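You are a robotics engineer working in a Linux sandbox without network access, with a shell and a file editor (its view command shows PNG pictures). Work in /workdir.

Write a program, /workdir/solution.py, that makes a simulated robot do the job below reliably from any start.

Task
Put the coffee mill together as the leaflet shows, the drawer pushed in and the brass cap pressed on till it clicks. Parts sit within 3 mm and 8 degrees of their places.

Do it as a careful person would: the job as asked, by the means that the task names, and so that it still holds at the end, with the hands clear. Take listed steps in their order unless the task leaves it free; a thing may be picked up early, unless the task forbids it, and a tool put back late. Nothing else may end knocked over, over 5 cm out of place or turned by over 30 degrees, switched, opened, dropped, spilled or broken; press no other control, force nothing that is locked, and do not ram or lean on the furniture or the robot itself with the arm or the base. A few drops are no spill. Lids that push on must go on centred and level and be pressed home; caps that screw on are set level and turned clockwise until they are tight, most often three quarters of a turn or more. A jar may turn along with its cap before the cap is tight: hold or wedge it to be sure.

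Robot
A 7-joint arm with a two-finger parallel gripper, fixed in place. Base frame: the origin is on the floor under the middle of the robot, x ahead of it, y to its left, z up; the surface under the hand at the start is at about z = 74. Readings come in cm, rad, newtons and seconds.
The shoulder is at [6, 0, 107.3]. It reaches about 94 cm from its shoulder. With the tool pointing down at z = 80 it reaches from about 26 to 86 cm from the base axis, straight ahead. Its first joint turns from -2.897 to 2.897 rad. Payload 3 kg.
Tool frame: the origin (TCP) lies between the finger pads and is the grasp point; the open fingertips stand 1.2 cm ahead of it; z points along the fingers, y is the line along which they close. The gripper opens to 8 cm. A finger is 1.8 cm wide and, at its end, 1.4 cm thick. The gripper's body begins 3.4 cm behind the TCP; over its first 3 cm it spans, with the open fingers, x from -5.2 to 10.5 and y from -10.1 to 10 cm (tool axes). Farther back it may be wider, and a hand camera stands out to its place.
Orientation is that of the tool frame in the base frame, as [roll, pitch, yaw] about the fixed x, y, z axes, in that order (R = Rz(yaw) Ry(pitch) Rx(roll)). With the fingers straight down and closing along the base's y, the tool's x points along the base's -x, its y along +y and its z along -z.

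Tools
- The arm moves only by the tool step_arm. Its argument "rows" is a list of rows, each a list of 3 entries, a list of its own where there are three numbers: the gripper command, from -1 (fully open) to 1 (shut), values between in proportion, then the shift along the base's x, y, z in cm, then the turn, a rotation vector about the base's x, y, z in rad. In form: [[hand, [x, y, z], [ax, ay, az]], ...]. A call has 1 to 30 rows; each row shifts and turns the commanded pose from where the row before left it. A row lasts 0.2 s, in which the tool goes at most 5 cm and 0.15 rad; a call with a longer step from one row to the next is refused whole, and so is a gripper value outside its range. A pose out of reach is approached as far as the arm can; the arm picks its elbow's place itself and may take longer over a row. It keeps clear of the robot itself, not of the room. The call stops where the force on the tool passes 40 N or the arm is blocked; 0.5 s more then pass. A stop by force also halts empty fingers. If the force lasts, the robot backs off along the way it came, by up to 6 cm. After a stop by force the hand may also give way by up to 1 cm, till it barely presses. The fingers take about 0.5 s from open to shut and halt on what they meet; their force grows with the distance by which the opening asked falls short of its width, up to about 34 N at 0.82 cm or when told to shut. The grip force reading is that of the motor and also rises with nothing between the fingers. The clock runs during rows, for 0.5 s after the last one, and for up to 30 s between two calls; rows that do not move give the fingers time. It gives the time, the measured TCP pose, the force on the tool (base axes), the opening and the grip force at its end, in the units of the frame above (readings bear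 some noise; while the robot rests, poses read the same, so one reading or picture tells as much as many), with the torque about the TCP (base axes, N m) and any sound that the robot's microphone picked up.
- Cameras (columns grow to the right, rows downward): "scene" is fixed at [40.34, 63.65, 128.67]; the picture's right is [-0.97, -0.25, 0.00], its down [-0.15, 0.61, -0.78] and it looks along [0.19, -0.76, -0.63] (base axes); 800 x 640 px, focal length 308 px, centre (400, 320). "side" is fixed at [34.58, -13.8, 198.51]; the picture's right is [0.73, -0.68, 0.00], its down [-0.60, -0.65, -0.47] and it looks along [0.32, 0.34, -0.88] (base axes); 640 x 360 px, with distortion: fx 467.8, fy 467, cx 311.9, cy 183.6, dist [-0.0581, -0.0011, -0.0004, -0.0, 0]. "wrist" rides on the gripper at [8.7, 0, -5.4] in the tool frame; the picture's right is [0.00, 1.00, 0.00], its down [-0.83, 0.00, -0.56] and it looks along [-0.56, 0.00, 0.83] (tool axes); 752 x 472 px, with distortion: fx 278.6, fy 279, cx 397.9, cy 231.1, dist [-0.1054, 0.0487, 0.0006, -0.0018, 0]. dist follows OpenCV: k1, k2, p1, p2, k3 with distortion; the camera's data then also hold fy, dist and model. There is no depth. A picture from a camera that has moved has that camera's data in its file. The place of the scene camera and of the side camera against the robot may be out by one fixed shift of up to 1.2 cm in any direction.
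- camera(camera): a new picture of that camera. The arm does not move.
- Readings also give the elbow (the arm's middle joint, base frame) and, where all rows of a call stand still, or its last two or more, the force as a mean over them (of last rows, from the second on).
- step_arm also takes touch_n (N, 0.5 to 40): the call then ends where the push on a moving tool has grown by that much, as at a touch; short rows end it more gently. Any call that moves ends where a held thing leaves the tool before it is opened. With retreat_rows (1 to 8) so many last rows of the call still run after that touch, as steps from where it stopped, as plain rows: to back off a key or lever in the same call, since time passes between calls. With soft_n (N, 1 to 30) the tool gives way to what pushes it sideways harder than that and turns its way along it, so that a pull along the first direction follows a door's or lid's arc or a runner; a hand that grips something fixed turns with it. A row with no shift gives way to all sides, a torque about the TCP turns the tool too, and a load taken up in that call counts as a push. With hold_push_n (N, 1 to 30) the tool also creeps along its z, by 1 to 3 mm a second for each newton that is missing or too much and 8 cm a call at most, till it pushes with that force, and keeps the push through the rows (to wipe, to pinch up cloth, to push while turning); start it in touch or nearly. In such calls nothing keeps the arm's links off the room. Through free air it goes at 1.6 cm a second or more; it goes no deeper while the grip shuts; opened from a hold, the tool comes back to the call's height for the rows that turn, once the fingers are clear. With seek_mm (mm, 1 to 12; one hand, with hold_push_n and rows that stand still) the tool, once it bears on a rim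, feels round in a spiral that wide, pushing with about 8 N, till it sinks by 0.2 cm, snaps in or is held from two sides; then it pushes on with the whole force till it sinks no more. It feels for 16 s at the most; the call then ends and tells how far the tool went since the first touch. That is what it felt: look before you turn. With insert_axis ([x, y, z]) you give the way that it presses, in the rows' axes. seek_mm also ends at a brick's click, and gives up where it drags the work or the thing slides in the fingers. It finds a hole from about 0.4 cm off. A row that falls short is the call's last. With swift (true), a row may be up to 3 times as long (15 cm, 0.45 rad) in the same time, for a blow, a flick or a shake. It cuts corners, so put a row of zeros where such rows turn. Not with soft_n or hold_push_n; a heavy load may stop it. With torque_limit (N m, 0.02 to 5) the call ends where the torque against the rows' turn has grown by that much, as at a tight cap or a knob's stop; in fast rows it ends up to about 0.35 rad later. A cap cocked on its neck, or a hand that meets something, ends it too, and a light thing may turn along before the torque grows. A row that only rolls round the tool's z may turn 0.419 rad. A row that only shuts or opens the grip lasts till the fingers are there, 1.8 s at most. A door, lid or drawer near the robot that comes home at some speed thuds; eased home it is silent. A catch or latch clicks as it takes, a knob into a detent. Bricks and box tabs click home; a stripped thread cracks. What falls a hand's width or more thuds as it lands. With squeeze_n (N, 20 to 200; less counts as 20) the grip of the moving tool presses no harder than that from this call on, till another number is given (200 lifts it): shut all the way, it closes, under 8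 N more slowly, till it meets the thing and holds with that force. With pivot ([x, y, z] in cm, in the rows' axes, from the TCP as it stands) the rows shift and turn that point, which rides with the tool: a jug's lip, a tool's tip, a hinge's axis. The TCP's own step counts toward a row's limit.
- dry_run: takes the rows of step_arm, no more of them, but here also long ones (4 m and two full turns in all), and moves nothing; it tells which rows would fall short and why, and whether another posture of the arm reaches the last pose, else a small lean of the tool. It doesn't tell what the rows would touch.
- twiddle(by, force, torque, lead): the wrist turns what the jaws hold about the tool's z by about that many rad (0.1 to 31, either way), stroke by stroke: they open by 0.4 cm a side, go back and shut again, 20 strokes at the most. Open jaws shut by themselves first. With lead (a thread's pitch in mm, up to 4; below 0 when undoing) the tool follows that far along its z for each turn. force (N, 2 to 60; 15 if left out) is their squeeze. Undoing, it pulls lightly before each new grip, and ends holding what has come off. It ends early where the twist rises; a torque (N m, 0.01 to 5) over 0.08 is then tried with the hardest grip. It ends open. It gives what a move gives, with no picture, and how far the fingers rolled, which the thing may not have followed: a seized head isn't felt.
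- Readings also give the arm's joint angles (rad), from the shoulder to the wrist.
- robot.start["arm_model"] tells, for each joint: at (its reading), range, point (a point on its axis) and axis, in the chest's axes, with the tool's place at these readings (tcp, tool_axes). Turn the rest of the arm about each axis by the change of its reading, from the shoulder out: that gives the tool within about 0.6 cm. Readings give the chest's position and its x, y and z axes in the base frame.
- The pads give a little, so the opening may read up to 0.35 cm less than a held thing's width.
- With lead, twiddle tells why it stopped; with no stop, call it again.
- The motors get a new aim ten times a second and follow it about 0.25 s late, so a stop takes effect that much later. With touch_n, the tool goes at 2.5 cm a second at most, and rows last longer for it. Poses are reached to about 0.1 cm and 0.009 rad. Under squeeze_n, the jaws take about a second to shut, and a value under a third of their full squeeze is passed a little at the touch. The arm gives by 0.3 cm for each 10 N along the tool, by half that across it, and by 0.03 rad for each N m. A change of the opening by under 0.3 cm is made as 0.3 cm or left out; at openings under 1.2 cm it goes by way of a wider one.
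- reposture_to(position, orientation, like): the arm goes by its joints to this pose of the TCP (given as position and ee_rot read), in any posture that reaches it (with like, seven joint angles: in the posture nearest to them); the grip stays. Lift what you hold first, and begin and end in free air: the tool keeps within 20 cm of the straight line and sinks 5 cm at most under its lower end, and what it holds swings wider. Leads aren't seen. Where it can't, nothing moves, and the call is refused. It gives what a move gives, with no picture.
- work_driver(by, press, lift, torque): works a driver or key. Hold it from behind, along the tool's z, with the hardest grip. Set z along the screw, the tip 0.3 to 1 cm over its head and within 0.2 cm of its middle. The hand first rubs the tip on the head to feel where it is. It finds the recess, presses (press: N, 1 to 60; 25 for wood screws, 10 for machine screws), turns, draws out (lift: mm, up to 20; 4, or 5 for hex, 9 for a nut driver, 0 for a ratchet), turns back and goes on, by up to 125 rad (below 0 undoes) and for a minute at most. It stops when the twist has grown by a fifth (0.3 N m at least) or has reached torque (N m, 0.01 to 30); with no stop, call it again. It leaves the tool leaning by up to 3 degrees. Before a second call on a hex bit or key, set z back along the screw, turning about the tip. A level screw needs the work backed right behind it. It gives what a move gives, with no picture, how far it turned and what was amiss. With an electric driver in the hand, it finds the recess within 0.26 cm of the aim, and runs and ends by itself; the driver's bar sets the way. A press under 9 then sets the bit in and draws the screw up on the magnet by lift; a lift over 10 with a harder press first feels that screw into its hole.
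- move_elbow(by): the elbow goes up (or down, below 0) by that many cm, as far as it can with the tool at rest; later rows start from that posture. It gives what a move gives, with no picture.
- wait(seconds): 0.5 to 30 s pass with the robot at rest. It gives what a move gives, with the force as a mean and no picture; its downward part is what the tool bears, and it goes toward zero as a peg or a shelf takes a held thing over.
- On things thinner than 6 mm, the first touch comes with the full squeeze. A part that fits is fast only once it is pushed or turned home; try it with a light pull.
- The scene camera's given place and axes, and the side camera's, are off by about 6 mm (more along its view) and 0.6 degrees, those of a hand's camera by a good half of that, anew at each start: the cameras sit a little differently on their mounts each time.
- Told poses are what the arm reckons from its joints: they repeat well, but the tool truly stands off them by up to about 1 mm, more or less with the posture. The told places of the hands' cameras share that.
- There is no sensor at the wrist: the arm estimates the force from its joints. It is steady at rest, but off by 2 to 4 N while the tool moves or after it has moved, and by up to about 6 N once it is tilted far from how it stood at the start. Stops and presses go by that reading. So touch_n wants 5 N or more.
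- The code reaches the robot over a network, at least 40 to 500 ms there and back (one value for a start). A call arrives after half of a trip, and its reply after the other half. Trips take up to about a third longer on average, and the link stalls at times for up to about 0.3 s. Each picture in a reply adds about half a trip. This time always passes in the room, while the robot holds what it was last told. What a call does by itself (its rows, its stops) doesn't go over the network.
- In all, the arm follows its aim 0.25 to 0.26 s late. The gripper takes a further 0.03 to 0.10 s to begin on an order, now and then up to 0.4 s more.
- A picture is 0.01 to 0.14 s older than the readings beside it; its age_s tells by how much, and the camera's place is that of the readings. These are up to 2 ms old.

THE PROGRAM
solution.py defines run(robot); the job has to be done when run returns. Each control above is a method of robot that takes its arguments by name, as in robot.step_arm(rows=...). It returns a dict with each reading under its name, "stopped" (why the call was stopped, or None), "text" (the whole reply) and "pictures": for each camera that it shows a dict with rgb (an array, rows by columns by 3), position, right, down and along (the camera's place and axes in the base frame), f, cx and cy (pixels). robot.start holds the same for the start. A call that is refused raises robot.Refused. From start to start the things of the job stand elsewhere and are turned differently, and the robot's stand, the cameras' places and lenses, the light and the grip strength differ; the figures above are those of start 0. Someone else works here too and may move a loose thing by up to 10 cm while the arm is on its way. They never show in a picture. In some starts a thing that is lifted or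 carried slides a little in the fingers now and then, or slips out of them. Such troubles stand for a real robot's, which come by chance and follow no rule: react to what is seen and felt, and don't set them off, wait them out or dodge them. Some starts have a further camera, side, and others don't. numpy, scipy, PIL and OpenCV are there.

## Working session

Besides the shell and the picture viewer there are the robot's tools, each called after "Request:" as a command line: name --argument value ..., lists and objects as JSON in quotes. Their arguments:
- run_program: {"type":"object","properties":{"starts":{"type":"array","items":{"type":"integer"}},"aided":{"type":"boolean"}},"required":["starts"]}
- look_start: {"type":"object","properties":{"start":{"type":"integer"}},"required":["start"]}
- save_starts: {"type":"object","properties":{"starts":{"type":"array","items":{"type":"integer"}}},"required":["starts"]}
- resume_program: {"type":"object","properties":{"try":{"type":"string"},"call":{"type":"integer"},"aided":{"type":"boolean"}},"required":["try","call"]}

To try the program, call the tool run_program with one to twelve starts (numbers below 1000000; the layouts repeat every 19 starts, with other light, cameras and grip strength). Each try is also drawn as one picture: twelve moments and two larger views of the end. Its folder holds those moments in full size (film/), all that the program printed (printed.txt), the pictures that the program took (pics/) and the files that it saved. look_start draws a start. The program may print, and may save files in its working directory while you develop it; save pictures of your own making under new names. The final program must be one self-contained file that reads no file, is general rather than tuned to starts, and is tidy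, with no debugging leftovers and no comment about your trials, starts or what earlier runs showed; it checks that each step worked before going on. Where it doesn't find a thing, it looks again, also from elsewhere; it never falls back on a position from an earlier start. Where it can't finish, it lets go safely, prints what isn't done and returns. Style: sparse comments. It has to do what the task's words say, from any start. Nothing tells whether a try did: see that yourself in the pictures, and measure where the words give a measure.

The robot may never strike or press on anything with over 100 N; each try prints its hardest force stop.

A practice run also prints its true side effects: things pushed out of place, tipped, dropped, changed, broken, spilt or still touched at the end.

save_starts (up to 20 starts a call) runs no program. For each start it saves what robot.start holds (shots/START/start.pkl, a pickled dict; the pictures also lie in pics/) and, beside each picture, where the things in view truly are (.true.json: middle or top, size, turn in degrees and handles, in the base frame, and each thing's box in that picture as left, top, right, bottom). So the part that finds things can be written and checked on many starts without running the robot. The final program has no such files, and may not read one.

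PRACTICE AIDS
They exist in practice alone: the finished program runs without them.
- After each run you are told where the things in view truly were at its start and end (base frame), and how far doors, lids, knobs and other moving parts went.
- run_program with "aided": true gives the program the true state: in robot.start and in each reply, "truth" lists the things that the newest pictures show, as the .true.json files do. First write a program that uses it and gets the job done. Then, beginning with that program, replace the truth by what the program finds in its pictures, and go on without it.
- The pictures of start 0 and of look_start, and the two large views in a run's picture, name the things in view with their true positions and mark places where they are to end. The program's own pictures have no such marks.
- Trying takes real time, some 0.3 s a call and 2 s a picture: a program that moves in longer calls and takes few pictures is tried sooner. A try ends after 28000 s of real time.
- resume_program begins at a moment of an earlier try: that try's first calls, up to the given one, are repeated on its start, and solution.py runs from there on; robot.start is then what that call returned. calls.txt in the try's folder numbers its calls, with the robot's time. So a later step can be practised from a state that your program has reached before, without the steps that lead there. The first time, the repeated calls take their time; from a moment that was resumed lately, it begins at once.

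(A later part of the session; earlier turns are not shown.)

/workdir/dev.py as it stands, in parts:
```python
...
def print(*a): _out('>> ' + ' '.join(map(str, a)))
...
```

View /workdir/runs/048_start3002/film.png

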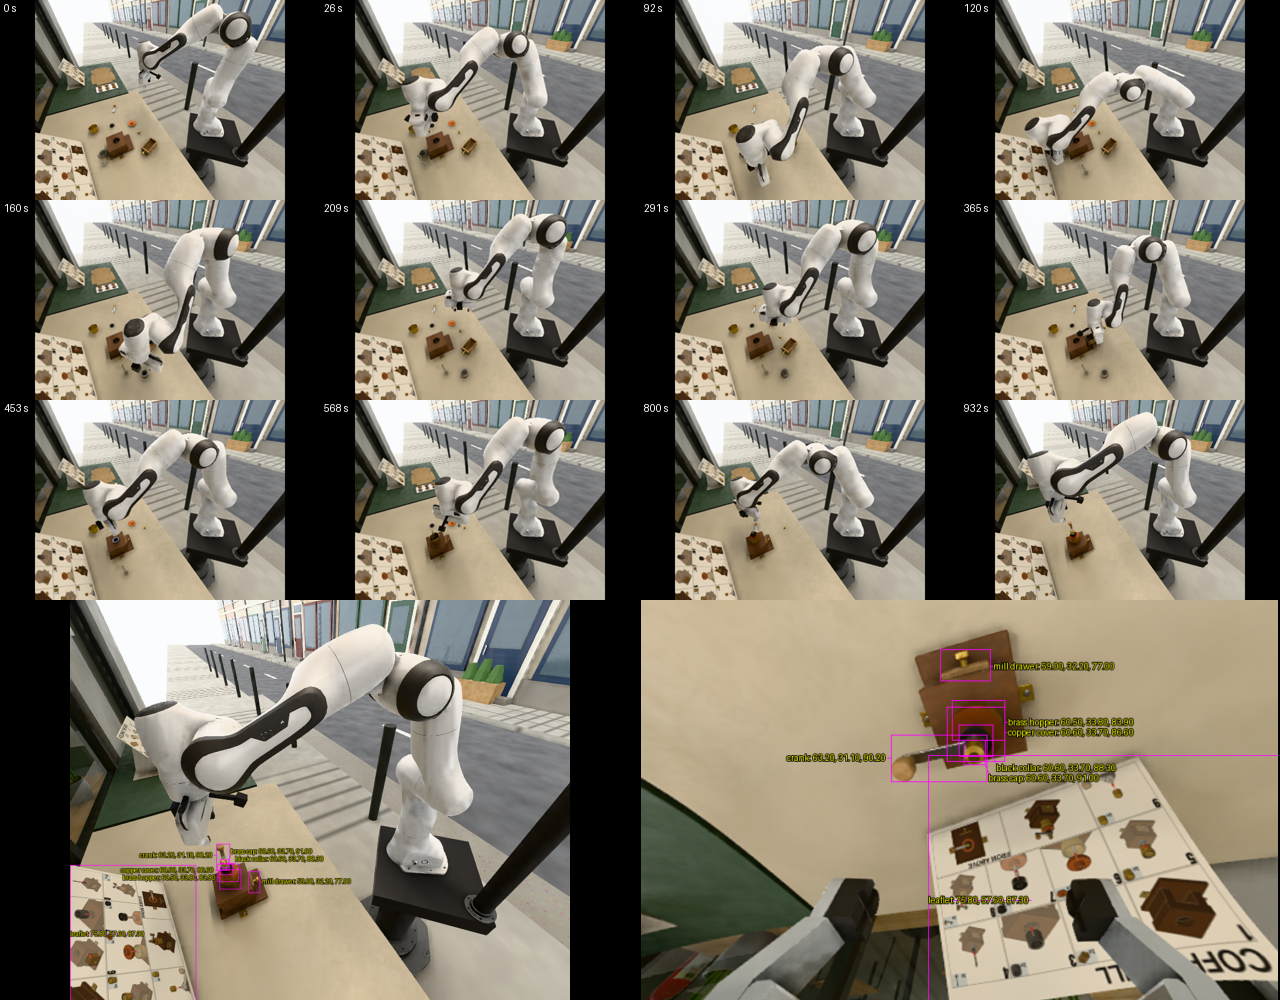

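Request:
run_program --starts '[3010,3011,3012,3013,3014,3015,3016,3017,3018,3033]'

```text
start 3010: the program ran to its end; ended at 767 s after 390 calls; force stops 0; side effects: none; picture: runs/049_start3010/film.png
truly, at the start (base frame, cm): mill drawer middle [25.7, 63.8, 76.0], turned 133.0 degrees; ring burr middle [24.4, 74.7, 75.3], turned 20.0 degrees; burr shaft middle [44.5, 59.4, 79.5], turned -80.0 degrees; brass hopper middle [59.3, 38.4, 76.3], turned 48.0 degrees; copper cover middle [28.3, 36.2, 75.0], turned 146.0 degrees; black collar middle [60.4, 47.4, 74.6], turned -85.0 degrees; crank middle [75.6, 36.4, 75.5], turned -60.0 degrees; brass cap middle [55.9, 56.3, 74.9], turned -50.0 degrees; leaflet middle [63.8, 68.0, 87.3], turned -42.0 degrees
truly, at the end (base frame, cm): mill drawer middle [45.0, 46.3, 77.0], turned -45.0 degrees; ring burr middle [46.3, 47.8, 81.4], turned 22.0 degrees; burr shaft middle [46.3, 47.8, 85.6], turned -103.0 degrees; brass hopper middle [46.3, 47.8, 83.9], turned 45.0 degrees; copper cover middle [46.3, 47.8, 86.6], turned 142.0 degrees; black collar middle [46.3, 47.8, 88.3], turned -38.0 degrees; crank middle [48.9, 45.3, 90.2], turned -43.0 degrees; brass cap middle [46.3, 47.8, 91.1], turned -52.0 degrees; leaflet middle [63.8, 68.0, 87.3], turned -42.0 degrees
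The drawer is in place.
The ring burr is in place.
The burr shaft is in place.
The hopper is in place.
The cover is in place.
The collar slipped out of the fingers.
The collar is in place.
The crank slipped out of the fingers.
The crank is in place.
The cap is in place.
The coffee mill is put together.

start 3011: the program ran to its end; ended at 996 s after 519 calls; force stops 0; side effects: none; picture: runs/049_start3011/film.png
truly, at the start (base frame, cm): mill drawer middle [30.2, 46.5, 76.0], turned -161.0 degrees; ring burr middle [41.3, 69.5, 75.3], turned -19.0 degrees; burr shaft middle [52.5, 54.2, 79.5], turned -76.0 degrees; brass hopper middle [71.9, 36.4, 76.3], turned -129.0 degrees; copper cover middle [69.5, 24.6, 75.0], turned 165.0 degrees; black collar middle [73.0, 12.2, 74.6], turned 23.0 degrees; crank middle [72.8, 2.0, 75.5], turned 157.0 degrees; brass cap middle [78.3, 39.9, 74.9], turned 118.0 degrees
truly, at the end (base frame, cm): mill drawer middle [55.5, 35.8, 77.0], turned -45.0 degrees; ring burr middle [56.9, 37.2, 81.4], turned -20.0 degrees; burr shaft middle [57.0, 37.2, 85.6], turned -105.0 degrees; brass hopper middle [56.9, 37.2, 83.9], turned 0.0 degrees; copper cover middle [57.0, 37.2, 86.6], turned 155.0 degrees; black collar middle [57.0, 37.2, 88.3], turned 22.0 degrees; crank middle [59.6, 34.6, 90.2], turned -45.0 degrees; brass cap middle [57.1, 37.1, 91.0], turned 71.0 degrees; leaflet middle [75.7, 64.9, 87.3], turned -42.0 degrees
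The drawer is in place.
The ring burr is in place.
The burr shaft is in place.
The hopper slipped out of the fingers.
The hopper slipped out of the fingers.
The hopper is in place.
The cover is in place.
The collar is in place.
The crank is in place.
The cap is in place.
The coffee mill is put together.

start 3012: the program ran to its end; ended at 383 s after 187 calls; force stops 0; side effects: none; picture: runs/049_start3012/film.png
truly, at the start (base frame, cm): mill drawer middle [56.1, 21.0, 76.0], turned -116.0 degrees; ring burr middle [70.0, 3.6, 75.3], turned -57.0 degrees; burr shaft middle [54.0, 9.3, 79.5], turned -118.0 degrees; brass hopper middle [60.0, -27.9, 76.3], turned 154.0 degrees; copper cover middle [49.9, -38.3, 75.0], turned 22.0 degrees; black collar middle [70.7, -22.6, 74.6], turned 123.0 degrees; crank middle [45.2, -6.2, 75.5], turned 146.0 degrees; brass cap middle [72.1, -15.9, 74.9], turned -136.0 degrees
truly, at the end (base frame, cm): mill drawer middle [59.5, -9.0, 77.0], turned -90.0 degrees; ring burr middle [61.5, -9.0, 81.4], turned -61.0 degrees; burr shaft middle [61.5, -9.0, 85.6], turned -113.0 degrees; brass hopper middle [60.0, -27.9, 76.3], turned 154.0 degrees; copper cover middle [49.9, -38.3, 75.0], turned 22.0 degrees; black collar middle [70.7, -22.6, 74.6], turned 123.0 degrees; crank middle [43.5, -21.1, 75.5], turned -89.0 degrees; brass cap middle [72.1, -15.9, 74.9], turned -136.0 degrees; leaflet middle [91.7, -21.1, 87.3], turned -98.0 degrees
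The drawer is in place.
The ring burr is in place.
The burr shaft is in place.
Looking again, because the arm was stopped on its way.
Stopped, because the arm was stopped on its way. Not fitted: hopper, cover, collar, crank, cap.

start 3013: the program ran to its end; ended at 885 s after 423 calls; force stops 0; side effects: none; picture: runs/049_start3013/film.png
truly, at the start (base frame, cm): mill drawer middle [37.3, 47.0, 76.0], turned 155.0 degrees; ring burr middle [50.1, 14.6, 75.3], turned 1.0 degrees; burr shaft middle [60.4, 42.1, 79.5], turned -81.0 degrees; brass hopper middle [58.6, 16.5, 76.3], turned -127.0 degrees; copper cover middle [70.6, 14.8, 75.0], turned -61.0 degrees; black collar middle [44.9, 18.6, 74.6], turned 179.0 degrees; crank middle [71.1, 24.7, 75.5], turned 128.0 degrees; brass cap middle [67.4, 2.0, 74.9], turned -180.0 degrees
truly, at the end (base frame, cm): mill drawer middle [54.5, 30.9, 77.0], turned -90.0 degrees; ring burr middle [56.6, 30.9, 81.4], turned 5.0 degrees; burr shaft middle [56.6, 30.9, 85.6], turned -88.0 degrees; brass hopper middle [56.6, 31.0, 83.9], turned -129.0 degrees; copper cover middle [56.6, 31.0, 86.6], turned -53.0 degrees; black collar middle [56.6, 31.0, 88.3], turned -177.0 degrees; crank middle [56.6, 27.3, 90.2], turned -88.0 degrees; brass cap middle [56.6, 30.9, 91.1], turned 179.0 degrees; leaflet middle [88.7, 32.5, 87.3], turned -91.0 degrees
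The drawer is in place.
The ring burr is in place.
The burr shaft is in place.
The hopper is in place.
The cover slipped out of the fingers.
The cover is in place.
The collar is in place.
The crank slipped out of the fingers.
The crank is in place.
The cap is in place.
The coffee mill is put together.

start 3014: the program ran to its end; ended at 607 s after 309 calls; force stops 0; side effects: none; picture: runs/049_start3014/film.png
truly, at the start (base frame, cm): mill drawer middle [57.1, 46.1, 76.0], turned -87.0 degrees; ring burr middle [33.9, 26.1, 75.3], turned -114.0 degrees; burr shaft middle [70.7, 13.6, 79.5], turned -73.0 degrees; brass hopper middle [48.8, -17.2, 76.3], turned -38.0 degrees; copper cover middle [62.6, -4.4, 75.0], turned 21.0 degrees; black collar middle [52.8, 25.8, 74.6], turned -125.0 degrees; crank middle [68.1, 5.7, 75.5], turned 42.0 degrees; brass cap middle [55.9, -5.7, 74.9], turned -23.0 degrees
truly, at the end (base frame, cm): mill drawer middle [54.5, 11.0, 77.0], turned -90.0 degrees; ring burr middle [56.6, 11.0, 81.4], turned -120.0 degrees; burr shaft middle [56.6, 11.0, 85.6], turned -90.0 degrees; brass hopper middle [56.6, 11.0, 83.9], turned -34.0 degrees; copper cover middle [56.6, 11.0, 86.6], turned 18.0 degrees; black collar middle [56.6, 11.0, 88.3], turned -127.0 degrees; crank middle [56.6, 7.4, 90.2], turned -89.0 degrees; brass cap middle [56.6, 11.0, 91.0], turned -17.0 degrees; leaflet middle [85.5, 14.2, 87.3], turned -90.0 degrees
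The drawer is in place.
The ring burr is in place.
The burr shaft is in place.
The hopper is in place.
The cover is in place.
The collar is in place.
The crank is in place.
The cap is in place.
The coffee mill is put together.

start 3015: the program ran to its end; ended at 817 s after 454 calls; force stops 0; side effects: none; picture: runs/049_start3015/film.png
truly, at the start (base frame, cm): mill drawer middle [67.7, 8.3, 76.0], turned -154.0 degrees; ring burr middle [54.5, -1.9, 75.3], turned -84.0 degrees; burr shaft middle [62.8, -7.2, 79.5], turned -116.0 degrees; brass hopper middle [77.3, -45.9, 76.3], turned 106.0 degrees; copper cover middle [41.1, -18.3, 75.0], turned 109.0 degrees; black collar middle [73.1, -32.3, 74.6], turned -54.0 degrees; crank middle [58.6, -34.0, 75.5], turned 12.0 degrees; brass cap middle [41.1, -48.7, 74.9], turned -85.0 degrees
truly, at the end (base frame, cm): mill drawer middle [59.5, -19.1, 77.0], turned -90.0 degrees; ring burr middle [61.5, -19.0, 81.4], turned -77.0 degrees; burr shaft middle [61.5, -19.0, 85.6], turned -150.0 degrees; brass hopper middle [61.5, -19.0, 83.9], turned 108.0 degrees; copper cover middle [61.5, -19.1, 86.6], turned 112.0 degrees; black collar middle [61.6, -19.1, 88.3], turned -53.0 degrees; crank middle [61.5, -22.6, 90.2], turned -90.0 degrees; brass cap middle [61.5, -19.1, 91.0], turned -86.0 degrees; leaflet middle [88.9, -12.2, 87.3], turned -88.0 degrees
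The drawer is in place.
The ring burr slipped out of the fingers.
The ring burr is in place.
The burr shaft slipped out of the fingers.
The burr shaft is in place.
The hopper is in place.
The cover slipped out of the fingers.
The cover is in place.
The collar is in place.
The crank is in place.
The cap slipped out of the fingers.
The cap is in place.
The coffee mill is put together.

start 3016: the program ran to its end; ended at 612 s after 357 calls; force stops 0; side effects: none; picture: runs/049_start3016/film.png
truly, at the start (base frame, cm): mill drawer middle [35.6, 34.0, 76.0], turned -26.0 degrees; ring burr middle [51.3, 22.9, 75.3], turned -58.0 degrees; burr shaft middle [54.8, 29.0, 79.5], turned -63.0 degrees; brass hopper middle [66.4, 22.2, 76.3], turned -99.0 degrees; copper cover middle [40.7, 18.1, 75.0], turned -109.0 degrees; black collar middle [53.9, -13.8, 74.6], turned 154.0 degrees; crank middle [68.0, 11.6, 75.5], turned 66.0 degrees; brass cap middle [48.0, -0.4, 74.9], turned -55.0 degrees
truly, at the end (base frame, cm): mill drawer middle [54.5, 11.0, 77.0], turned -90.0 degrees; ring burr middle [56.5, 11.0, 81.4], turned -61.0 degrees; burr shaft middle [56.5, 11.0, 85.6], turned -90.0 degrees; brass hopper middle [56.5, 11.0, 83.9], turned -100.0 degrees; copper cover middle [56.6, 11.0, 86.6], turned -114.0 degrees; black collar middle [56.6, 11.0, 88.3], turned 149.0 degrees; crank middle [56.5, 7.4, 90.2], turned -90.0 degrees; brass cap middle [56.5, 10.9, 91.0], turned -43.0 degrees; leaflet middle [85.8, 6.2, 87.3], turned -96.0 degrees
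The drawer is in place.
The ring burr is in place.
The burr shaft is in place.
The hopper is in place.
The cover is in place.
The collar is in place.
The crank is in place.
The cap is in place.
The coffee mill is put together.

start 3017: the program ran to its end; ended at 776 s after 426 calls; force stops 0; side effects: none; picture: runs/049_start3017/film.png
truly, at the start (base frame, cm): mill drawer middle [52.7, 53.3, 76.0], turned 102.0 degrees; ring burr middle [72.9, 42.3, 75.3], turned 80.0 degrees; burr shaft middle [42.2, 42.2, 79.5], turned -57.0 degrees; brass hopper middle [83.6, 8.5, 76.3], turned -57.0 degrees; copper cover middle [53.3, 15.9, 75.0], turned 53.0 degrees; black collar middle [83.3, 22.1, 74.6], turned 23.0 degrees; crank middle [69.2, 30.0, 75.5], turned -60.0 degrees; brass cap middle [74.5, 21.3, 74.9], turned 8.0 degrees
truly, at the end (base frame, cm): mill drawer middle [55.6, 35.7, 77.0], turned -45.0 degrees; ring burr middle [56.9, 37.2, 81.4], turned 179.0 degrees; burr shaft middle [57.0, 37.2, 85.6], turned -45.0 degrees; brass hopper middle [56.9, 37.1, 83.9], turned -71.0 degrees; copper cover middle [57.0, 37.2, 86.6], turned 55.0 degrees; black collar middle [57.0, 37.2, 88.3], turned 23.0 degrees; crank middle [59.5, 34.6, 90.2], turned -45.0 degrees; brass cap middle [57.0, 37.2, 91.0], turned 12.0 degrees; leaflet middle [84.8, 54.3, 87.3], turned -52.0 degrees
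The ring burr slipped out of the fingers.
The drawer is in place.
The ring burr is in place.
The burr shaft is in place.
The hopper is in place.
The cover is in place.
The collar is in place.
The crank is in place.
The cap is in place.
The coffee mill is put together.

start 3018: the program ran to its end; ended at 1042 s after 507 calls; force stops 0; side effects: none; picture: runs/049_start3018/film.png
truly, at the start (base frame, cm): mill drawer middle [45.8, 62.6, 76.0], turned 134.0 degrees; ring burr middle [40.4, 44.0, 75.3], turned 7.0 degrees; burr shaft middle [51.1, 49.1, 79.5], turned -68.0 degrees; brass hopper middle [71.0, 28.7, 76.3], turned -41.0 degrees; copper cover middle [78.9, 15.3, 75.0], turned -70.0 degrees; black collar middle [47.3, 24.5, 74.6], turned -60.0 degrees; crank middle [65.4, 18.5, 75.5], turned 74.0 degrees; brass cap middle [43.8, 29.8, 74.9], turned -99.0 degrees
truly, at the end (base frame, cm): mill drawer middle [55.6, 35.7, 77.0], turned -45.0 degrees; ring burr middle [56.9, 37.1, 81.4], turned 1.0 degrees; burr shaft middle [57.0, 37.1, 85.6], turned 14.0 degrees; brass hopper middle [57.0, 37.2, 83.9], turned 144.0 degrees; copper cover middle [57.0, 37.2, 86.6], turned -49.0 degrees; black collar middle [57.1, 37.2, 88.3], turned -84.0 degrees; crank middle [59.6, 34.6, 90.2], turned -46.0 degrees; brass cap middle [57.1, 37.1, 91.0], turned -99.0 degrees; leaflet middle [83.1, 45.5, 87.3], turned -55.0 degrees
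The drawer is in place.
The ring burr is in place.
The burr shaft slipped out of the fingers.
The burr shaft is in place.
The hopper slipped out of the fingers.
The hopper is in place.
The cover is in place.
The collar is in place.
The crank is in place.
The cap is in place.
The coffee mill is put together.

start 3033: the program ran to its end; ended at 658 s after 343 calls; force stops 0; side effects: none; picture: runs/049_start3033/film.png
truly, at the start (base frame, cm): mill drawer middle [57.1, 46.1, 76.0], turned -87.0 degrees; ring burr middle [33.9, 26.1, 75.3], turned -114.0 degrees; burr shaft middle [70.7, 13.6, 79.5], turned -73.0 degrees; brass hopper middle [48.8, -17.2, 76.3], turned -38.0 degrees; copper cover middle [62.6, -4.4, 75.0], turned 21.0 degrees; black collar middle [52.8, 25.8, 74.6], turned -125.0 degrees; crank middle [68.1, 5.7, 75.5], turned 42.0 degrees; brass cap middle [55.9, -5.7, 74.9], turned -23.0 degrees
truly, at the end (base frame, cm): mill drawer middle [54.5, 11.1, 77.0], turned -90.0 degrees; ring burr middle [56.5, 11.1, 81.4], turned -119.0 degrees; burr shaft middle [56.5, 11.0, 85.6], turned -89.0 degrees; brass hopper middle [56.5, 11.1, 83.9], turned -37.0 degrees; copper cover middle [56.5, 11.0, 86.6], turned 20.0 degrees; black collar middle [56.6, 11.0, 88.3], turned -126.0 degrees; crank middle [56.6, 7.4, 90.2], turned -89.0 degrees; brass cap middle [56.5, 11.0, 91.0], turned -21.0 degrees; leaflet middle [85.5, 14.2, 87.3], turned -90.0 degrees
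The drawer is in place.
The ring burr slipped out of the fingers.
The ring burr is in place.
The burr shaft is in place.
The hopper is in place.
The cover is in place.
The collar is in place.
The crank is in place.
The cap is in place.
The coffee mill is put together.
```

```bash
cd /workdir; tail -32 runs/049_start3012/calls.txt | cut -c1-260; cat src/2_arm.py
```

```text
156 312.7 s move_elbow
157 314.1 s step_arm
158 314.4 s camera
159 318.2 s step_arm
160 319.6 s move_elbow
161 320.9 s step_arm
162 321.2 s camera
163 324.9 s step_arm
164 326.4 s move_elbow
165 327.7 s step_arm
166 328.0 s camera
167 340.5 s step_arm
168 341.8 s move_elbow
169 343.0 s step_arm
170 343.4 s camera
171 346.3 s step_arm
172 347.8 s move_elbow
173 350.3 s step_arm
174 351.7 s move_elbow
175 353.0 s step_arm
176 353.4 s camera
177 356.5 s step_arm
178 358.0 s move_elbow
179 360.4 s step_arm
180 361.9 s move_elbow
181 363.1 s step_arm
182 363.4 s camera
183 377.4 s step_arm
184 378.5 s move_elbow
185 379.6 s step_arm
186 380.8 s step_arm
187 382.7 s step_arm

# The arm

class Dropped(Exception):
    """The held part has left the fingers."""


class Failed(Exception):
    """A step did not work."""


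def pointing(yaw, lean=0.0):
    """Fingers down with the camera looking along yaw; lean raises the camera's side."""
    return turn(z=yaw) @ turn(y=np.pi + lean)


class Arm:
    def __init__(self, robot):
        self.robot = robot
        self.reading = robot.start
        self.grip = -1.0
        self.holding = False
        self.clicked = False
        model = robot.start["arm_model"]
        points = np.array(model["point"] + [model["tcp"]]) + robot.start["chest position"]
        self.shoulder = points[1]
        self.upper, self.fore = norm(points[3] - points[1]), norm(points[5] - points[3])
        self.hand_length = (points[7] - points[5]) @ model["axis"][6]
        self.hand_offset = norm(np.cross(points[7] - points[5], model["axis"][6]))
        self.roll_range = model["range"][6]

    @property
    def pose(self):
        pose = shift(*self.reading["position"])
        pose[:3, :3] = Rotation.from_euler("xyz", self.reading["ee_rot"]).as_matrix()
        return pose

    @property
    def opening(self):
        return self.reading["opening"]

    def bearing(self, point):
        return heading(point[:2] - self.shoulder[:2])

    def posture(self, pose):
        """Elbow, wrist, wrist bend and last joint's angle with the elbow up."""
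        along = pose[:3, 2]
        flange = pose[:3, 3] - self.hand_length * along
        wrist = flange - self.hand_offset * unit(flange - self.shoulder)
        for _ in range(5):
            span = wrist - self.shoulder
            length, out = norm(span), unit(span)
            ahead = min((length**2 + self.upper**2 - self.fore**2) / (2 * length), self.upper)
            elbow = self.shoulder + ahead * out + np.sqrt(self.upper**2 - ahead**2) * unit(UP - out[2] * out)
            forearm = unit(wrist - elbow)
            onward = forearm + 0.5 * unit(out * [1, 1, 0])
            side = unit(onward - (onward @ along) * along)
            side *= np.sign(np.cross(side, along) @ np.cross(UP, out)) or 1
            wrist = flange - self.hand_offset * side
        bend = np.arctan2(forearm @ side, forearm @ along)
        roll, easiest = np.arctan2(side @ pose[:3, 1], -side @ pose[:3, 0]), np.mean(self.roll_range)
        return elbow, wrist, bend, easiest + wrap(roll - easiest)

    def strain(self, pose):
        """Near 0 where the arm is at ease, 1 or more where it cannot go."""
        _, wrist, bend, roll = self.posture(pose)
        span = norm(wrist - self.shoulder)
        spare_roll = np.ptp(self.roll_range) / 2 - abs(roll - np.mean(self.roll_range))
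        spares = ((self.upper + self.fore - span) / 5, (span - 24) / 6,
                  (bend + 0.1) / 0.4, (spare_roll - 0.2) / 0.5)
        return max(0.0, 1 - min(spares))

    def within_reach(self, pose):
        """The pose, drawn along its bearing to where the arm is at ease."""
        easy = apply(shift(*self.shoulder) @ turn(z=self.bearing(pose[:3, 3])), [50, 0, 0])
        for _ in range(20):
            if self.strain(pose) > 0.6:
                pose = shift(*0.1 * (easy - pose[:3, 3])[:2]) @ pose
        return pose

    def _rows(self, rows, **options):
        for first in range(0, len(rows), 30):
            self.reading = self.robot.step_arm(rows=rows[first:first + 30], **options)
            stopped = self.reading["stopped"]
            self.clicked |= any(sound in str(self.reading.get("heard")) for sound in ("snap", "click"))
            if self.holding and (self.opening < 0.2 or "left the tool" in (stopped or "")):
                self.holding = False
                raise Dropped
            if stopped or "out of reach" in self.reading["text"]:
                return False
        return True

    def split(self, pose):
        """The tool's lean as a rotation vector, and its yaw, counted the way the wrist can turn."""
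        lean = swing(-UP, pose[:3, 2])
        yaw = heading(-(turn(*-lean) @ pose)[:3, 0])
        easiest = self.bearing(pose[:3, 3]) - np.mean(self.roll_range)
        return np.r_[pose[:3, 3], lean, easiest + wrap(yaw - easiest)]

    def path(self, start, goal, step=3.5, spin=0.12):
        a, b = self.split(start), self.split(goal)
        count = int(np.ceil(max(1, norm((b - a)[:3]) / step, norm((b - a)[3:]) / spin)))
        while True:
            poses = [twist(v[:6]) @ pointing(v[6]) for v in np.linspace(a, b, count + 1)]
            if all(norm(rotvec(q @ inv(p))) < 0.145 for p, q in zip(poses, poses[1:])):
                return poses[1:]
            count += 1

    def move(self, *goals, step=3.5, spin=0.12, rest=0, **options):
        """Goes through the poses in straight lines; False if something stopped the tool."""
        poses = [self.pose]
        for goal in goals:
            poses += self.path(poses[-1], goal, step, spin)
        rows = [[self.grip, (b - a)[:3, 3].tolist(), rotvec(b @ inv(a)).tolist()]
                for a, b in zip(poses, poses[1:])]
        return self._rows(rows + self._still(rest), **options)

    def travel(self, *goals, step=3.5, spin=0.12):
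        """A move through free air, in stages between which the elbow is brought back up."""
        poses = [self.pose]
        for goal in goals:
            poses += self.path(poses[-1], goal, step, spin)
        for stage in np.array_split(poses[1:], np.ceil(len(poses) / 14)):
            if not self.move(*stage, step=5.0, spin=0.145):
                self.raise_elbow()
                if self.reading["stopped"] or not self.move(stage[-1], step=step, spin=spin):
                    return False
            self.raise_elbow()
        return True

    def raise_elbow(self):
        if norm(self.posture(self.pose)[0] - self.reading["elbow"]) > 9:
            self.reading = self.robot.move_elbow(by=20)

    def face(self, bearing):
        """Swings round to a bearing; if the robot's own mast is in the way, passes inside it."""
        def at(angle, reach, height):
            return shift(*self.shoulder) @ turn(z=angle) @ shift(reach, 0, height) @ pointing(0)

        goal = at(bearing, 50, 3)
        try:
            self.reading = self.robot.reposture_to(
                position=goal[:3, 3].tolist(), orientation=Rotation.from_matrix(goal[:3, :3]).as_euler("xyz").tolist(),
                like=[bearing, 0, 0, 2.1, 0, 1.1, 0])
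        except self.robot.Refused:
            start = self.bearing(self.pose[:3, 3])
            aside = np.clip(start + 0.9 * np.sign(start - bearing), -3.1, 3.1)
            away = [at(angle, 45, 5) for angle in np.linspace(start, aside, 3)[1:]]
            overhead = [at(angle, 12, 38) for angle in np.linspace(aside, bearing, 4)]
            self.travel(*away, *overhead, goal)

    def _still(self, count):
        return [[self.grip, [0, 0, 0], [0, 0, 0]]] * count

    def rest(self):
        self._rows(self._still(2))

    def settle(self, goal):
        """Goes exactly to a pose close by; False if something is in the way."""
        for _ in range(3):
            if norm((goal - self.pose)[:3, 3]) < 0.035 and norm(rotvec(goal @ inv(self.pose))) < 0.005:
                break
            self.move(goal, step=0.5, spin=0.05, touch_n=15)
            if self.reading["stopped"]:
                return False
        return True

    def open(self, width):
        self.holding = False
        self.grip = float(np.clip(1 - width / 4, -1, 1))
        self.rest()

    def shut(self, width):
        """Closes gently on a thing; True if it is about that wide."""
        closing = [[1 - step / 4, [0, 0, 0], [0, 0, 0]] for step in np.arange(self.opening - 0.6, width - 0.5, -0.6)]
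        self.grip = 1.0
        self._rows(closing + self._still(3))
        return self.opening > 0.3 and -0.6 < self.opening - width < 0.45
```

View /workdir/runs/049_start3012/film.png

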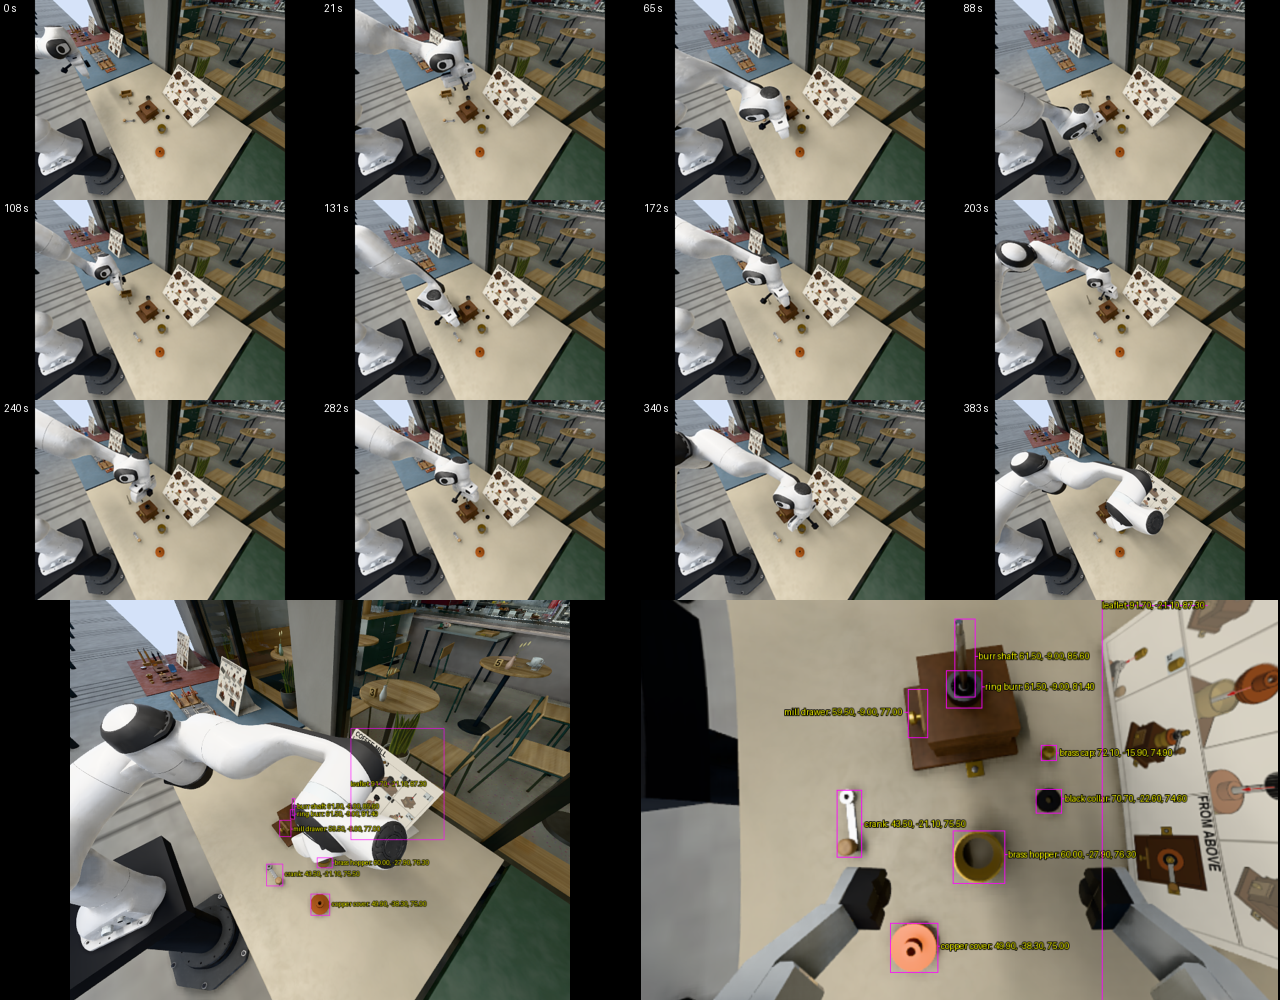

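```bash
cd /workdir; cat src/4_plan.py; cat probe.py; cat mk.sh
```

```text
# The parts, and ways to handle them

@dataclass(eq=False)
class Part:
    name: str
    shape: Shape
    seat: np.ndarray    # its place, in the mill's frame
    entry: float        # how far above its seat it first meets the mill
    floor: float        # the fingertips stay above this height on it
    waist: float        # the middle of the pads stays above this one
    steady: float       # let go at up to this tilt, it rights itself
    round: bool = True

    def __str__(self):
        return self.name


@dataclass
class Grasp:
    approach: np.ndarray    # the tool's pose in the part's frame before the jaws close
    tool: np.ndarray        # the same after they have drawn the part into line
    opening: float
    width: float
    risk: float

    def at(self, pose):
        return pose @ self.approach


PARTS = drawer, ring, shaft, hopper, cover, collar, crank, cap = (
    Part("drawer", DRAWER, shift(-5.1, 0, 1), 0.0, 2.45, 2.0, 0.9, round=False),
    Part("ring burr", RING, shift(z=6.1), 1.5, 1.65, 1.3, 0.8),
    Part("burr shaft", SHAFT, shift(z=6.1), 2.6, 0.0, 7.87, 0.2),
    Part("hopper", HOPPER, shift(z=7.6), 1.1, 2.8, 2.0, 0.6),
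    Part("cover", COVER, shift(z=11.6), 5.5, 1.12, 0.5, 1.2),
    Part("collar", COLLAR, shift(z=13.7), 3.4, 0.17, 0.6, 1.0),
    Part("crank", CRANK, shift(z=14.9) @ turn(z=-QUARTER), 2.2, 0.13, 0.5, 0.4, round=False),
    Part("cap", CAP, shift(z=16.15), 0.95, 0.2, 0.8, 0.6),
)
KNOB = 6.8
DRAWER_RUN = 5.1
DRAWER_LANE = np.array([((-27, -3, 3), (-5, 3, 30)), ((-17.5, -6, 0), (-5, 6, 30)), ((-19, -10.5, 6), (-3, 10.5, 30))])

HAND = np.array([
    ((-2.0, -10.3, -5.5), (2.0, 10.3, -3.35)),
    ((-2.6, -10.3, -8.0), (2.6, 10.3, -5.5)),
    ((-3.2, -10.3, -13.0), (3.2, 10.3, -8.0)),
    ((-3.7, -9.0, -15.6), (3.7, 0.0, -11.0)),
    ((-5.25, -1.7, -8.4), (0.0, 1.7, -4.55)),
    ((0.0, -0.6, -10.2), (8.5, 0.6, -6.9)),
    ((7.3, -1.3, -8.4), (8.8, 1.3, -5.55)),
    ((8.8, -1.3, -8.4), (11.1, 1.3, -4.95)),
])
WRIST_RADIUS, FOREARM_RADIUS = 4.9, 6.5
CLEARANCE = 2.0
LEANS = np.radians([0, 8, -8, 16, -16, 23, -23, -30, 32, 42, 52])
YAWS = np.radians(np.arange(0, 360, 15))
EASY = 3.5


def hand_boxes(opening):
    half = opening / 2
    finger = np.array([((-0.9, half, -1.2), (0.9, half + 1.7, FINGERTIP)),
                       ((-1.2, half, -3.4), (1.2, half + 2.8, -1.2))])
    return np.r_[HAND, finger, np.sort(finger * [1, -1, 1], axis=1)]


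def bounds(points):
    return np.array([[points.min(0), points.max(0)]])


def lowest(pose, boxes):
    return pose[2, 3] + (boxes * pose[2, :3]).min(1).sum(1).min()


def gap(boxes, points):
    if not len(points):
        return np.inf
    beyond = np.maximum(boxes[:, None, 0] - points, points - boxes[:, None, 1]).clip(0)
    return np.sqrt(np.square(beyond).sum(2).min())


def upright(pose):
    return tilt(pose) < 0.2


def alike(part, first, second, within):
    change, middle = inv(first) @ second, part.shape.middle
    angle = tilt(change) if part.round else norm(rotvec(change))
    return norm(apply(change, middle) - middle) < within and angle < 0.14


def lean_of(tool):
    return tilt(tool @ pointing(0))


def lying(part, angle=0.0, pitch=0.0):
    """The part tipped by that angle, resting on the plane z = 0 with its middle over the origin."""
    tipped = turn(y=angle) if part.round else turn(y=pitch) @ turn(x=angle)
    x, y, _ = apply(tipped, part.shape.middle)
    return shift(-x, -y, -apply(tipped, part.shape.points)[:, 2].min()) @ tipped


def squared(part, pose):
    """The same pose, told the way that lying() does; a slight tilt is taken for none."""
    axis = -pose[:3, 2] if part in (ring, collar) and pose[2, 2] < 0 else pose[:3, 2]
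    if axis[2] > (0.99 if part.round else 0.999):
        attitude = turn(z=heading(pose[:3, 0]))
    elif part.round:
        attitude = turn(z=heading(axis)) @ turn(y=np.arctan2(norm(axis[:2]), axis[2]))
    else:
        attitude = turn(*rotvec(pose))
    return shift(*apply(pose, part.shape.middle)) @ attitude @ shift(*-part.shape.middle)


def holds(part, pose, makeshift):
    """Where the part can be held: (x, floor, waist, whether it is round there, risk)."""
    found = [(2.8 * (part is drawer), part.floor, part.waist, part.round, 0.0)]
    if makeshift and part is drawer:
        found.append((6.5, part.floor, part.waist, False, 0.0))
    if makeshift and part is crank:
        found.append((KNOB, 1.4, part.waist, True, 0.0))
    if part is shaft and not upright(pose):
        found += [(0.0, -1.0, waist, True, 0.5 * abs(waist - 6.4) - 0.7) for waist in (0.6, 3.5, 5.0, 6.4, 9.2, 10.2)]
    return found


def manners(part, makeshift):
    """How far ahead of the hold, how much higher and with what lean the hand may close."""
    found = [(0.0, 0.0, lean) for lean in LEANS]
    if makeshift and part is not shaft:
        found += itertools.product((0.45, -0.45), [0.0], LEANS)
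    if makeshift and part in (drawer, collar, cap):
        higher = 0.43 if part is collar else 0.6
        found += itertools.product((0.0, 0.45, -0.45), [higher], np.radians(np.arange(-12, 17, 4)))
    return found


def closings(part, pose, is_round, makeshift):
    """The hand's yaws from which the jaws can line the part up: (yaw, the turn that takes, whether by its ends)."""
    limit = 0.2 if not makeshift else 1.1 if part is shaft else 0.55
    for yaw in heading(pose[:3, 2 if is_round and tilt(pose) > 0.01 else 0]) + YAWS:
        across = (inv(pose) @ turn(z=yaw))[:3, 1]
        by_ends = part is not shaft and abs(across[2]) > 0.7
        lining_up = swing(across, unit(across * ([0, 0, 1] if by_ends else [is_round, 1, 0]) + [0, 1e-6, 0]))
        if norm(lining_up) < limit:
            yield yaw, lining_up, by_ends


def grasps(part, pose, makeshift):
    """Ways to take the part where it lies. The makeshift ones do for moving it about, not for fitting it."""
    bottom, top = bounds(apply(pose, part.shape.points))[0, :, 2]
    for along, floor, waist, is_round, risk in holds(part, pose, makeshift):
        for yaw, lining_up, by_ends in closings(part, pose, is_round, makeshift):
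            for ahead, higher, lean in manners(part, makeshift):
                hand = pointing(yaw, lean)
                tips = apply(hand, [(-0.9, 0, FINGERTIP), (0.9, 0, FINGERTIP)])
                point = apply(pose, [along, 0, max(waist, floor + higher - (tips @ pose[:3, 2]).min())])
                point[2] = max(top - 0.9 if by_ends else point[2], bottom + 0.12 - tips[:, 2].min())
                approach = inv(pose) @ shift(*point + apply(turn(z=yaw), [ahead, 0, 0])) @ hand
                awkward = 2 * (abs(ahead) + higher + by_ends) + 4 * norm(lining_up)
                grasp = closed(part, approach, lining_up, risk + awkward)
                if grasp:
                    yield grasp
                if grasp and makeshift and is_round and 1.5 < grasp.width < 6 and norm(lining_up) < 0.1:
                    for aside in np.array([1, -1]) * (3.4 - grasp.width / 2):
                        yield Grasp(grasp.approach @ shift(y=aside), grasp.tool, 8.0, grasp.width, grasp.risk + 2)


def closed(part, approach, lining_up, risk):
    """The grasp that comes of closing the jaws there, if the part fits the hand."""
    def between(tool, reach):
        x, y, z = apply(inv(tool), part.shape.cloud).T
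        return y[(abs(x) < reach) & (z < FINGERTIP)]

    tool = shift(*approach[:3, 3]) @ turn(*lining_up) @ shift(*-approach[:3, 3]) @ approach
    if part.round and abs(tool[2, 1]) < 0.7:
        tool = turn(z=QUARTER - heading(tool[:, 1])) @ tool
        tool = turn(z=np.pi * (tool[0, 2] < -0.01)) @ tool
    local, gripped = apply(inv(tool), part.shape.cloud), between(tool, 0.9)
    if len(gripped) and gap(HAND[:1], local[local[:, 2] < -2]) > 0.1 and gap(HAND[1:], local[local[:, 2] < -4]) > 0.5:
        centring = shift(y=(gripped.min() + gripped.max()) / 2)
        span = max(np.ptp(gripped), 2 * abs(between(approach @ centring, 1.0)).max(initial=0))
        if span < 7:
            return Grasp(approach @ centring, tool @ centring, min(8.0, span + 1.6), np.ptp(gripped), risk)


class Bench:
    """What stands where, as far as the pictures have shown, and how the hand gets at it."""

    def __init__(self, arm, mill, leaflet, places):
        self.arm, self.mill, self.leaflet = arm, mill, leaflet
        self.places = [place for place in apply(inv(mill), places) if -25 < place[0] < 3 and 17 < norm(place) < 40]
        self.poses = {}
        self.fitted = []
        self.balked = []    # tool poses on the way to which the hand met something

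    def things(self, *without):
        return [(MILL, self.mill), (LEAFLET, self.leaflet)] + [
            (part.shape, pose) for part, pose in self.poses.items() if part not in without]

    def loose(self):
        return [part for part in self.poses if part not in self.fitted]

    def points(self, part):
        return apply(self.poses[part], part.shape.cloud)

    def cloud(self, *without):
        points = np.vstack([apply(pose, shape.cloud) for shape, pose in self.things(*without)])
        return points[np.unique((points / 0.5).round(), axis=0, return_index=True)[1]]

    def overlaps(self, part, pose):
        """Whether the part would reach well into something; the mill's socket and shaft do not count."""
        shape = part.shape
        points = np.vstack([apply(place, other.cloud) for other, place in self.things(part)])
        points = points[norm(points - apply(pose, shape.middle), axis=1) < shape.radius]
        points = apply(inv(pose), points[norm((points - self.mill[:3, 3])[:, :2], axis=1) > 2.1])
        nearest = KDTree(shape.skin).query(points, 4)[1]
        depths = ((shape.skin[nearest] - points[:, None]) * shape.skin_normals[nearest]).sum(2).min(1)
        return (depths > 0.3).sum() > 2

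    def room(self, tool, boxes, cloud):
        """How far boxes on the tool and the forearm are from the points, and the hand from the table."""
        local = apply(inv(tool), cloud)
        nearby = ((local > boxes.min((0, 1)) - 3) & (local < boxes.max((0, 1)) + 3)).all(1)
        gaps = [gap(boxes, local[nearby]), lowest(tool, HAND) - TABLE]
        elbow, wrist, _, _ = self.arm.posture(tool)
        bulge = 8 * unit(np.cross(tool[:3, 2], tool[:3, 3] - wrist))
        forearm = np.linspace([wrist - bulge, wrist, wrist + bulge], elbow, 8)[:5].reshape(-1, 3)
        neck = apply(tool, np.linspace((0, 0, -13), (0, 0, -27), 8))
        for axis, radius in ((neck, WRIST_RADIUS), (forearm, FOREARM_RADIUS)):
            high = cloud[cloud[:, 2] > axis[:, 2].min() - radius - 3]
            gaps += [gap(np.stack([axis, axis], 1), high) - radius, axis[:, 2].min() - radius - TABLE]
        return min(gaps)

    def above_table(self, tool, opening):
        return min(lowest(tool, HAND) - 0.45, lowest(tool, hand_boxes(opening))) > self.mill[2, 3]

    def leeway(self, tool, opening, cloud):
        """The room beside the hand, leaving out what lies under the fingertips."""
        boxes = hand_boxes(opening)
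        return self.room(tool, boxes, cloud[cloud[:, 2] > lowest(tool, boxes)])

    def cost(self, tool, opening, cloud):
        strain = max(self.arm.strain(tool), self.arm.strain(shift(z=8) @ tool))
        room = self.leeway(tool, opening, cloud) if strain < 1 else 0
        balks = sum(norm(tool - other) < 0.8 for other in self.balked)
        return 3 * strain**2 + 1.5 / min(room, 3) + lean_of(tool) + 3 * balks if room > 0.45 else np.inf

    def picks(self, part, cloud, makeshift):
        pose = self.poses[part]
        for grasp in grasps(part, pose, makeshift):
            cost = grasp.risk + self.cost(grasp.at(pose), grasp.opening, cloud)
            if cost < np.inf:
                yield cost, grasp

    def easy(self, part, cloud):
        return any(cost < EASY for cost, _ in self.picks(part, cloud, False))

    def plan(self, part, picks, targets):
        """The easiest way to take the part to one of the targets: (grasp, target), or None."""
        cloud = self.cloud(part)
        least, best, known = np.inf, None, {}
        for first, grasp in sorted(picks, key=lambda pick: pick[0]) if targets else []:
            if first + 0.5 > least or not self.above_table(targets[0] @ grasp.tool, grasp.width + 1.4):
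                continue
            here = grasp.at(self.poses[part])
            yaw, bearing = self.arm.split(here)[-1], self.arm.bearing(here[:3, 3])
            for target in targets:
                there = target @ grasp.tool
                total = first + 0.1 * abs(yaw - bearing) + 0.25 * abs(self.arm.split(there)[-1] - yaw)
                if total + 0.5 + lean_of(there) < least:
                    key = tuple(there.round(2).flat)
                    if key not in known:
                        known[key] = self.cost(there, grasp.width + 1.2, cloud)
                    if total + known[key] < least:
                        least, best = total + known[key], (grasp, target)
        return best

    def seats(self, part):
        """The poses in which the part is let go at the mill."""
        if part is drawer:
            return [self.mill @ shift(-DRAWER_RUN) @ part.seat]
        return [self.mill @ part.seat @ turn(z=yaw) for yaw in (YAWS if part.round else [0])]

    def at_seat(self, part):
        return alike(part, self.mill @ part.seat, self.poses[part], 0.4)

    def short_of_seat(self, part):
        """Poses on the part's way into the mill."""
        out, run = (-self.mill[:3, 0], DRAWER_RUN + 3) if part is drawer else (UP, part.entry + 0.3)
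        return [shift(*way * out) @ self.mill @ part.seat @ turn(z=yaw)
                for way in np.arange(0, run, 0.5) for yaw in (np.arange(-0.6, 0.7, 0.15) if part is crank else [0])]

    def entered(self, part):
        return any(alike(part, pose, self.poses[part], 0.6) for pose in self.short_of_seat(part))

    def in_lane(self, points):
        return drawer not in self.fitted and gap(DRAWER_LANE, apply(inv(self.mill), points)) < 1.0

    def free_spots(self, part, near, angle=0.0):
        """Poses on the table near that pose, tipped by angle, with room around them."""
        cloud = self.cloud(part)
        footprint = bounds(apply(lying(part), np.r_[part.shape.points, part.shape.points + 20 * UP]))
        spots = []
        for place in self.places:
            pose = self.mill @ shift(*place) @ turn(*rotvec(part.seat))
            if not self.in_lane(apply(pose @ lying(part), part.shape.cloud)):
                room = gap(footprint, apply(inv(pose), cloud))
                way = norm((pose - near)[:2, 3]) + norm(place)
                spots += [(way - 6 * min(room, 7), pose)] * int(room > 2.5)
        spots.sort(key=lambda spot: spot[0])
        yaws = YAWS[::2] if part.round or angle else [0]
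        return [pose @ turn(z=yaw) @ lying(part, angle) for _, pose in spots[:5] for yaw in yaws]

    def set_aside(self, part):
        """A plan that takes the part into the open and, if one grasp can, stands it upright."""
        pose, cloud = self.poses[part], self.cloud(part)
        picks = list(self.picks(part, cloud, makeshift=not (upright(pose) and self.easy(part, cloud))))
        endings = [(angle, 0) for angle in np.linspace(0, part.steady, 4)]
        endings += [(part.steady, height) for height in (1, 2, 3) if part is cover]
        endings += [(QUARTER, 0), (1.9, 0), (tilt(pose), 0)]
        for angle, height in endings:
            if picks and angle <= tilt(pose) + 0.6 * (angle == QUARTER):
                spots = self.free_spots(part, pose, angle if part.round or pose[2, 1] > 0 else -angle)
                plan = self.plan(part, picks, [shift(z=height) @ spot for spot in spots])
                if plan:
                    return plan

    def resting_place(self, part, held):
        """Where to set down the part that the hand holds in that way."""
        cloud, now = self.cloud(), self.arm.pose
        tools = [shift(*spot[:2, 3]) @ level for spot in self.free_spots(part, now)
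                 for level in [twist([0, 0, 0, *share * swing((now @ held)[:3, 2], UP)]) @ turn(*rotvec(now))
                               for share in (1, 0.5, 0)]]
        tools = [shift(z=self.mill[2, 3] - apply(tool @ held, part.shape.points)[:, 2].min()) @ tool for tool in tools]
        opening = self.arm.opening + 1.2
        return min(tools, key=lambda tool: self.cost(tool, opening, cloud) + 5 * tilt(tool @ held)) @ held

    def blockers(self, part):
        """Loose parts that keep the hand from this one."""
        def away(other):
            return gap(bounds(self.points(part)), self.points(other))

        near = sorted((other for other in self.loose() if other is not part and away(other) < 13), key=away)
        for count in range(1, len(near) + 1):
            if any(self.picks(part, self.cloud(part, *near[:count]), True)):
                return near[:count][::-1]
        return []

    def next_move(self, part):
        """What to take next so as to get the part fitted: (part, grasp, target, whether that fits it)."""
        built = np.vstack([self.cloud(*PARTS)] + [apply(self.mill @ each.seat, each.shape.cloud) for each in PARTS])
        hindering = [other for other in self.loose()
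                     if other is not part and (self.in_lane(self.points(other)) or not self.easy(other, built))]
        for wanted in hindering + [part]:
            if wanted is part and upright(self.poses[part]):
                plan = self.plan(part, self.picks(part, self.cloud(part), False), self.seats(part))
                if plan:
                    return part, *plan, True
            plan = self.set_aside(wanted)
            if plan:
                return wanted, *plan, False
            for blocker in self.blockers(wanted):
                plan = self.set_aside(blocker)
                if plan:
                    return blocker, *plan, False
        raise Failed(f"the hand cannot get at the {part}")

    def lifted(self, tool, boxes, cloud):
        while self.room(tool, boxes, cloud) < CLEARANCE or lowest(tool, boxes) < TABLE + CLEARANCE:
            tool = shift(z=1.0) @ tool
        return tool

    def route(self, goal, boxes, level):
        """Tool poses that lead up, across at level or as much higher as is needed, and down toward the goal."""
        start, cloud = self.arm.pose, self.cloud()
        level = max(level, min(start[2, 3], goal[2, 3]))
        way = [shift(z=level - tool[2, 3]) @ tool for tool in [start] + self.arm.path(start, goal, step=2.5)]
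        lifts = maximum_filter([self.lifted(tool, boxes, cloud)[2, 3] - level for tool in way], 3)
        lifts = np.minimum(np.maximum.accumulate(lifts), np.maximum.accumulate(lifts[::-1])[::-1])
        return [shift(z=lift) @ tool for lift, tool in zip(lifts, way)] + [self.lifted(goal, boxes, cloud)]

    def go(self, goal, load=None):
        """Takes the tool to the goal, the last bit by touch; load is the points of what it holds, in its frame."""
        boxes, level = hand_boxes(self.arm.opening), TABLE + 15
        if load is not None:
            boxes, level = np.r_[boxes, bounds(load)], TABLE
        route = self.route(goal, boxes, level)
        if not self.arm.travel(*route):
            raise Failed("the arm was stopped on its way")
        return route[-1] is goal or self.arm.move(goal, step=0.5, touch_n=10)

    def viewpoint(self, point, height, yaw):
        """A free pose within reach from which the hand's camera sees the point."""
        tool = shift(*point[:2], TABLE + height) @ pointing(self.arm.bearing(point) + yaw)
        return self.lifted(self.arm.within_reach(tool), hand_boxes(8), self.cloud())
def run(robot):
    print([l for l in robot.start["text"].split("\n") if l.startswith(("position", "ee_rot", "stop", "contact", "opening", "heard"))])
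cd /workdir; cat src/*.py "$@" dev.py > solution.py; python -c "import solution"
```

```bash
cd /workdir; grep -n "move_elbow\|reposture" runs/049_start3012/calls.txt | head -30; sed -n 130,157p runs/049_start3012/calls.txt; for d in runs/04[189]_*; do echo $d $(grep -c move_elbow $d/calls.txt); done | awk '{printf "%s:%s ", substr($1,15), $2}'; cat > probe2.py <<'E'
def run(robot):
    print(robot.start["text"])
    print({k: v for k, v in robot.start.items() if k not in ("pictures", "text")})
E
cp probe2.py solution.py
```

```text
1:1 2.4 s reposture_to
44:44 106.3 s move_elbow
56:56 127.6 s move_elbow
71:71 158.2 s move_elbow
76:76 173.9 s move_elbow
84:84 188.1 s move_elbow
86:86 192.0 s move_elbow
96:96 209.6 s move_elbow
108:108 229.3 s move_elbow
112:112 235.2 s move_elbow
114:114 238.9 s move_elbow
140:140 284.9 s move_elbow
145:145 292.7 s move_elbow
147:147 296.5 s move_elbow
151:151 304.1 s move_elbow
156:156 312.7 s move_elbow
160:160 319.6 s move_elbow
164:164 326.4 s move_elbow
168:168 341.8 s move_elbow
172:172 347.8 s move_elbow
174:174 351.7 s move_elbow
178:178 358.0 s move_elbow
180:180 361.9 s move_elbow
184:184 378.5 s move_elbow
130 267.1 s step_arm
131 267.4 s camera
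132 269.6 s step_arm
133 270.6 s step_arm
134 271.7 s step_arm
135 277.8 s step_arm
136 278.1 s camera
137 280.4 s step_arm
138 282.1 s step_arm
139 283.5 s step_arm
140 284.9 s move_elbow
141 286.1 s step_arm
142 288.0 s step_arm
143 288.3 s camera
144 291.1 s step_arm
145 292.7 s move_elbow
146 295.1 s step_arm
147 296.5 s move_elbow
148 297.8 s step_arm
149 298.1 s camera
150 303.0 s step_arm
151 304.1 s move_elbow
152 305.2 s step_arm
153 306.4 s step_arm
154 307.8 s step_arm
155 310.5 s step_arm
156 312.7 s move_elbow
157 314.1 s step_arm
2010:0 2011:0 2012:1 2013:1 2014:1 2015:1 2016:1 2017:0 2018:2 2026:1 2014:3 3000:0 3001:0 3002:0 3003:1 3004:1 3005:0 3006:0 3007:0 3008:1 3009:2 3010:1 3011:3 3012:23 3013:2 3014:1 3015:3 3016:0 3017:0 3018:2 3033:2 
```

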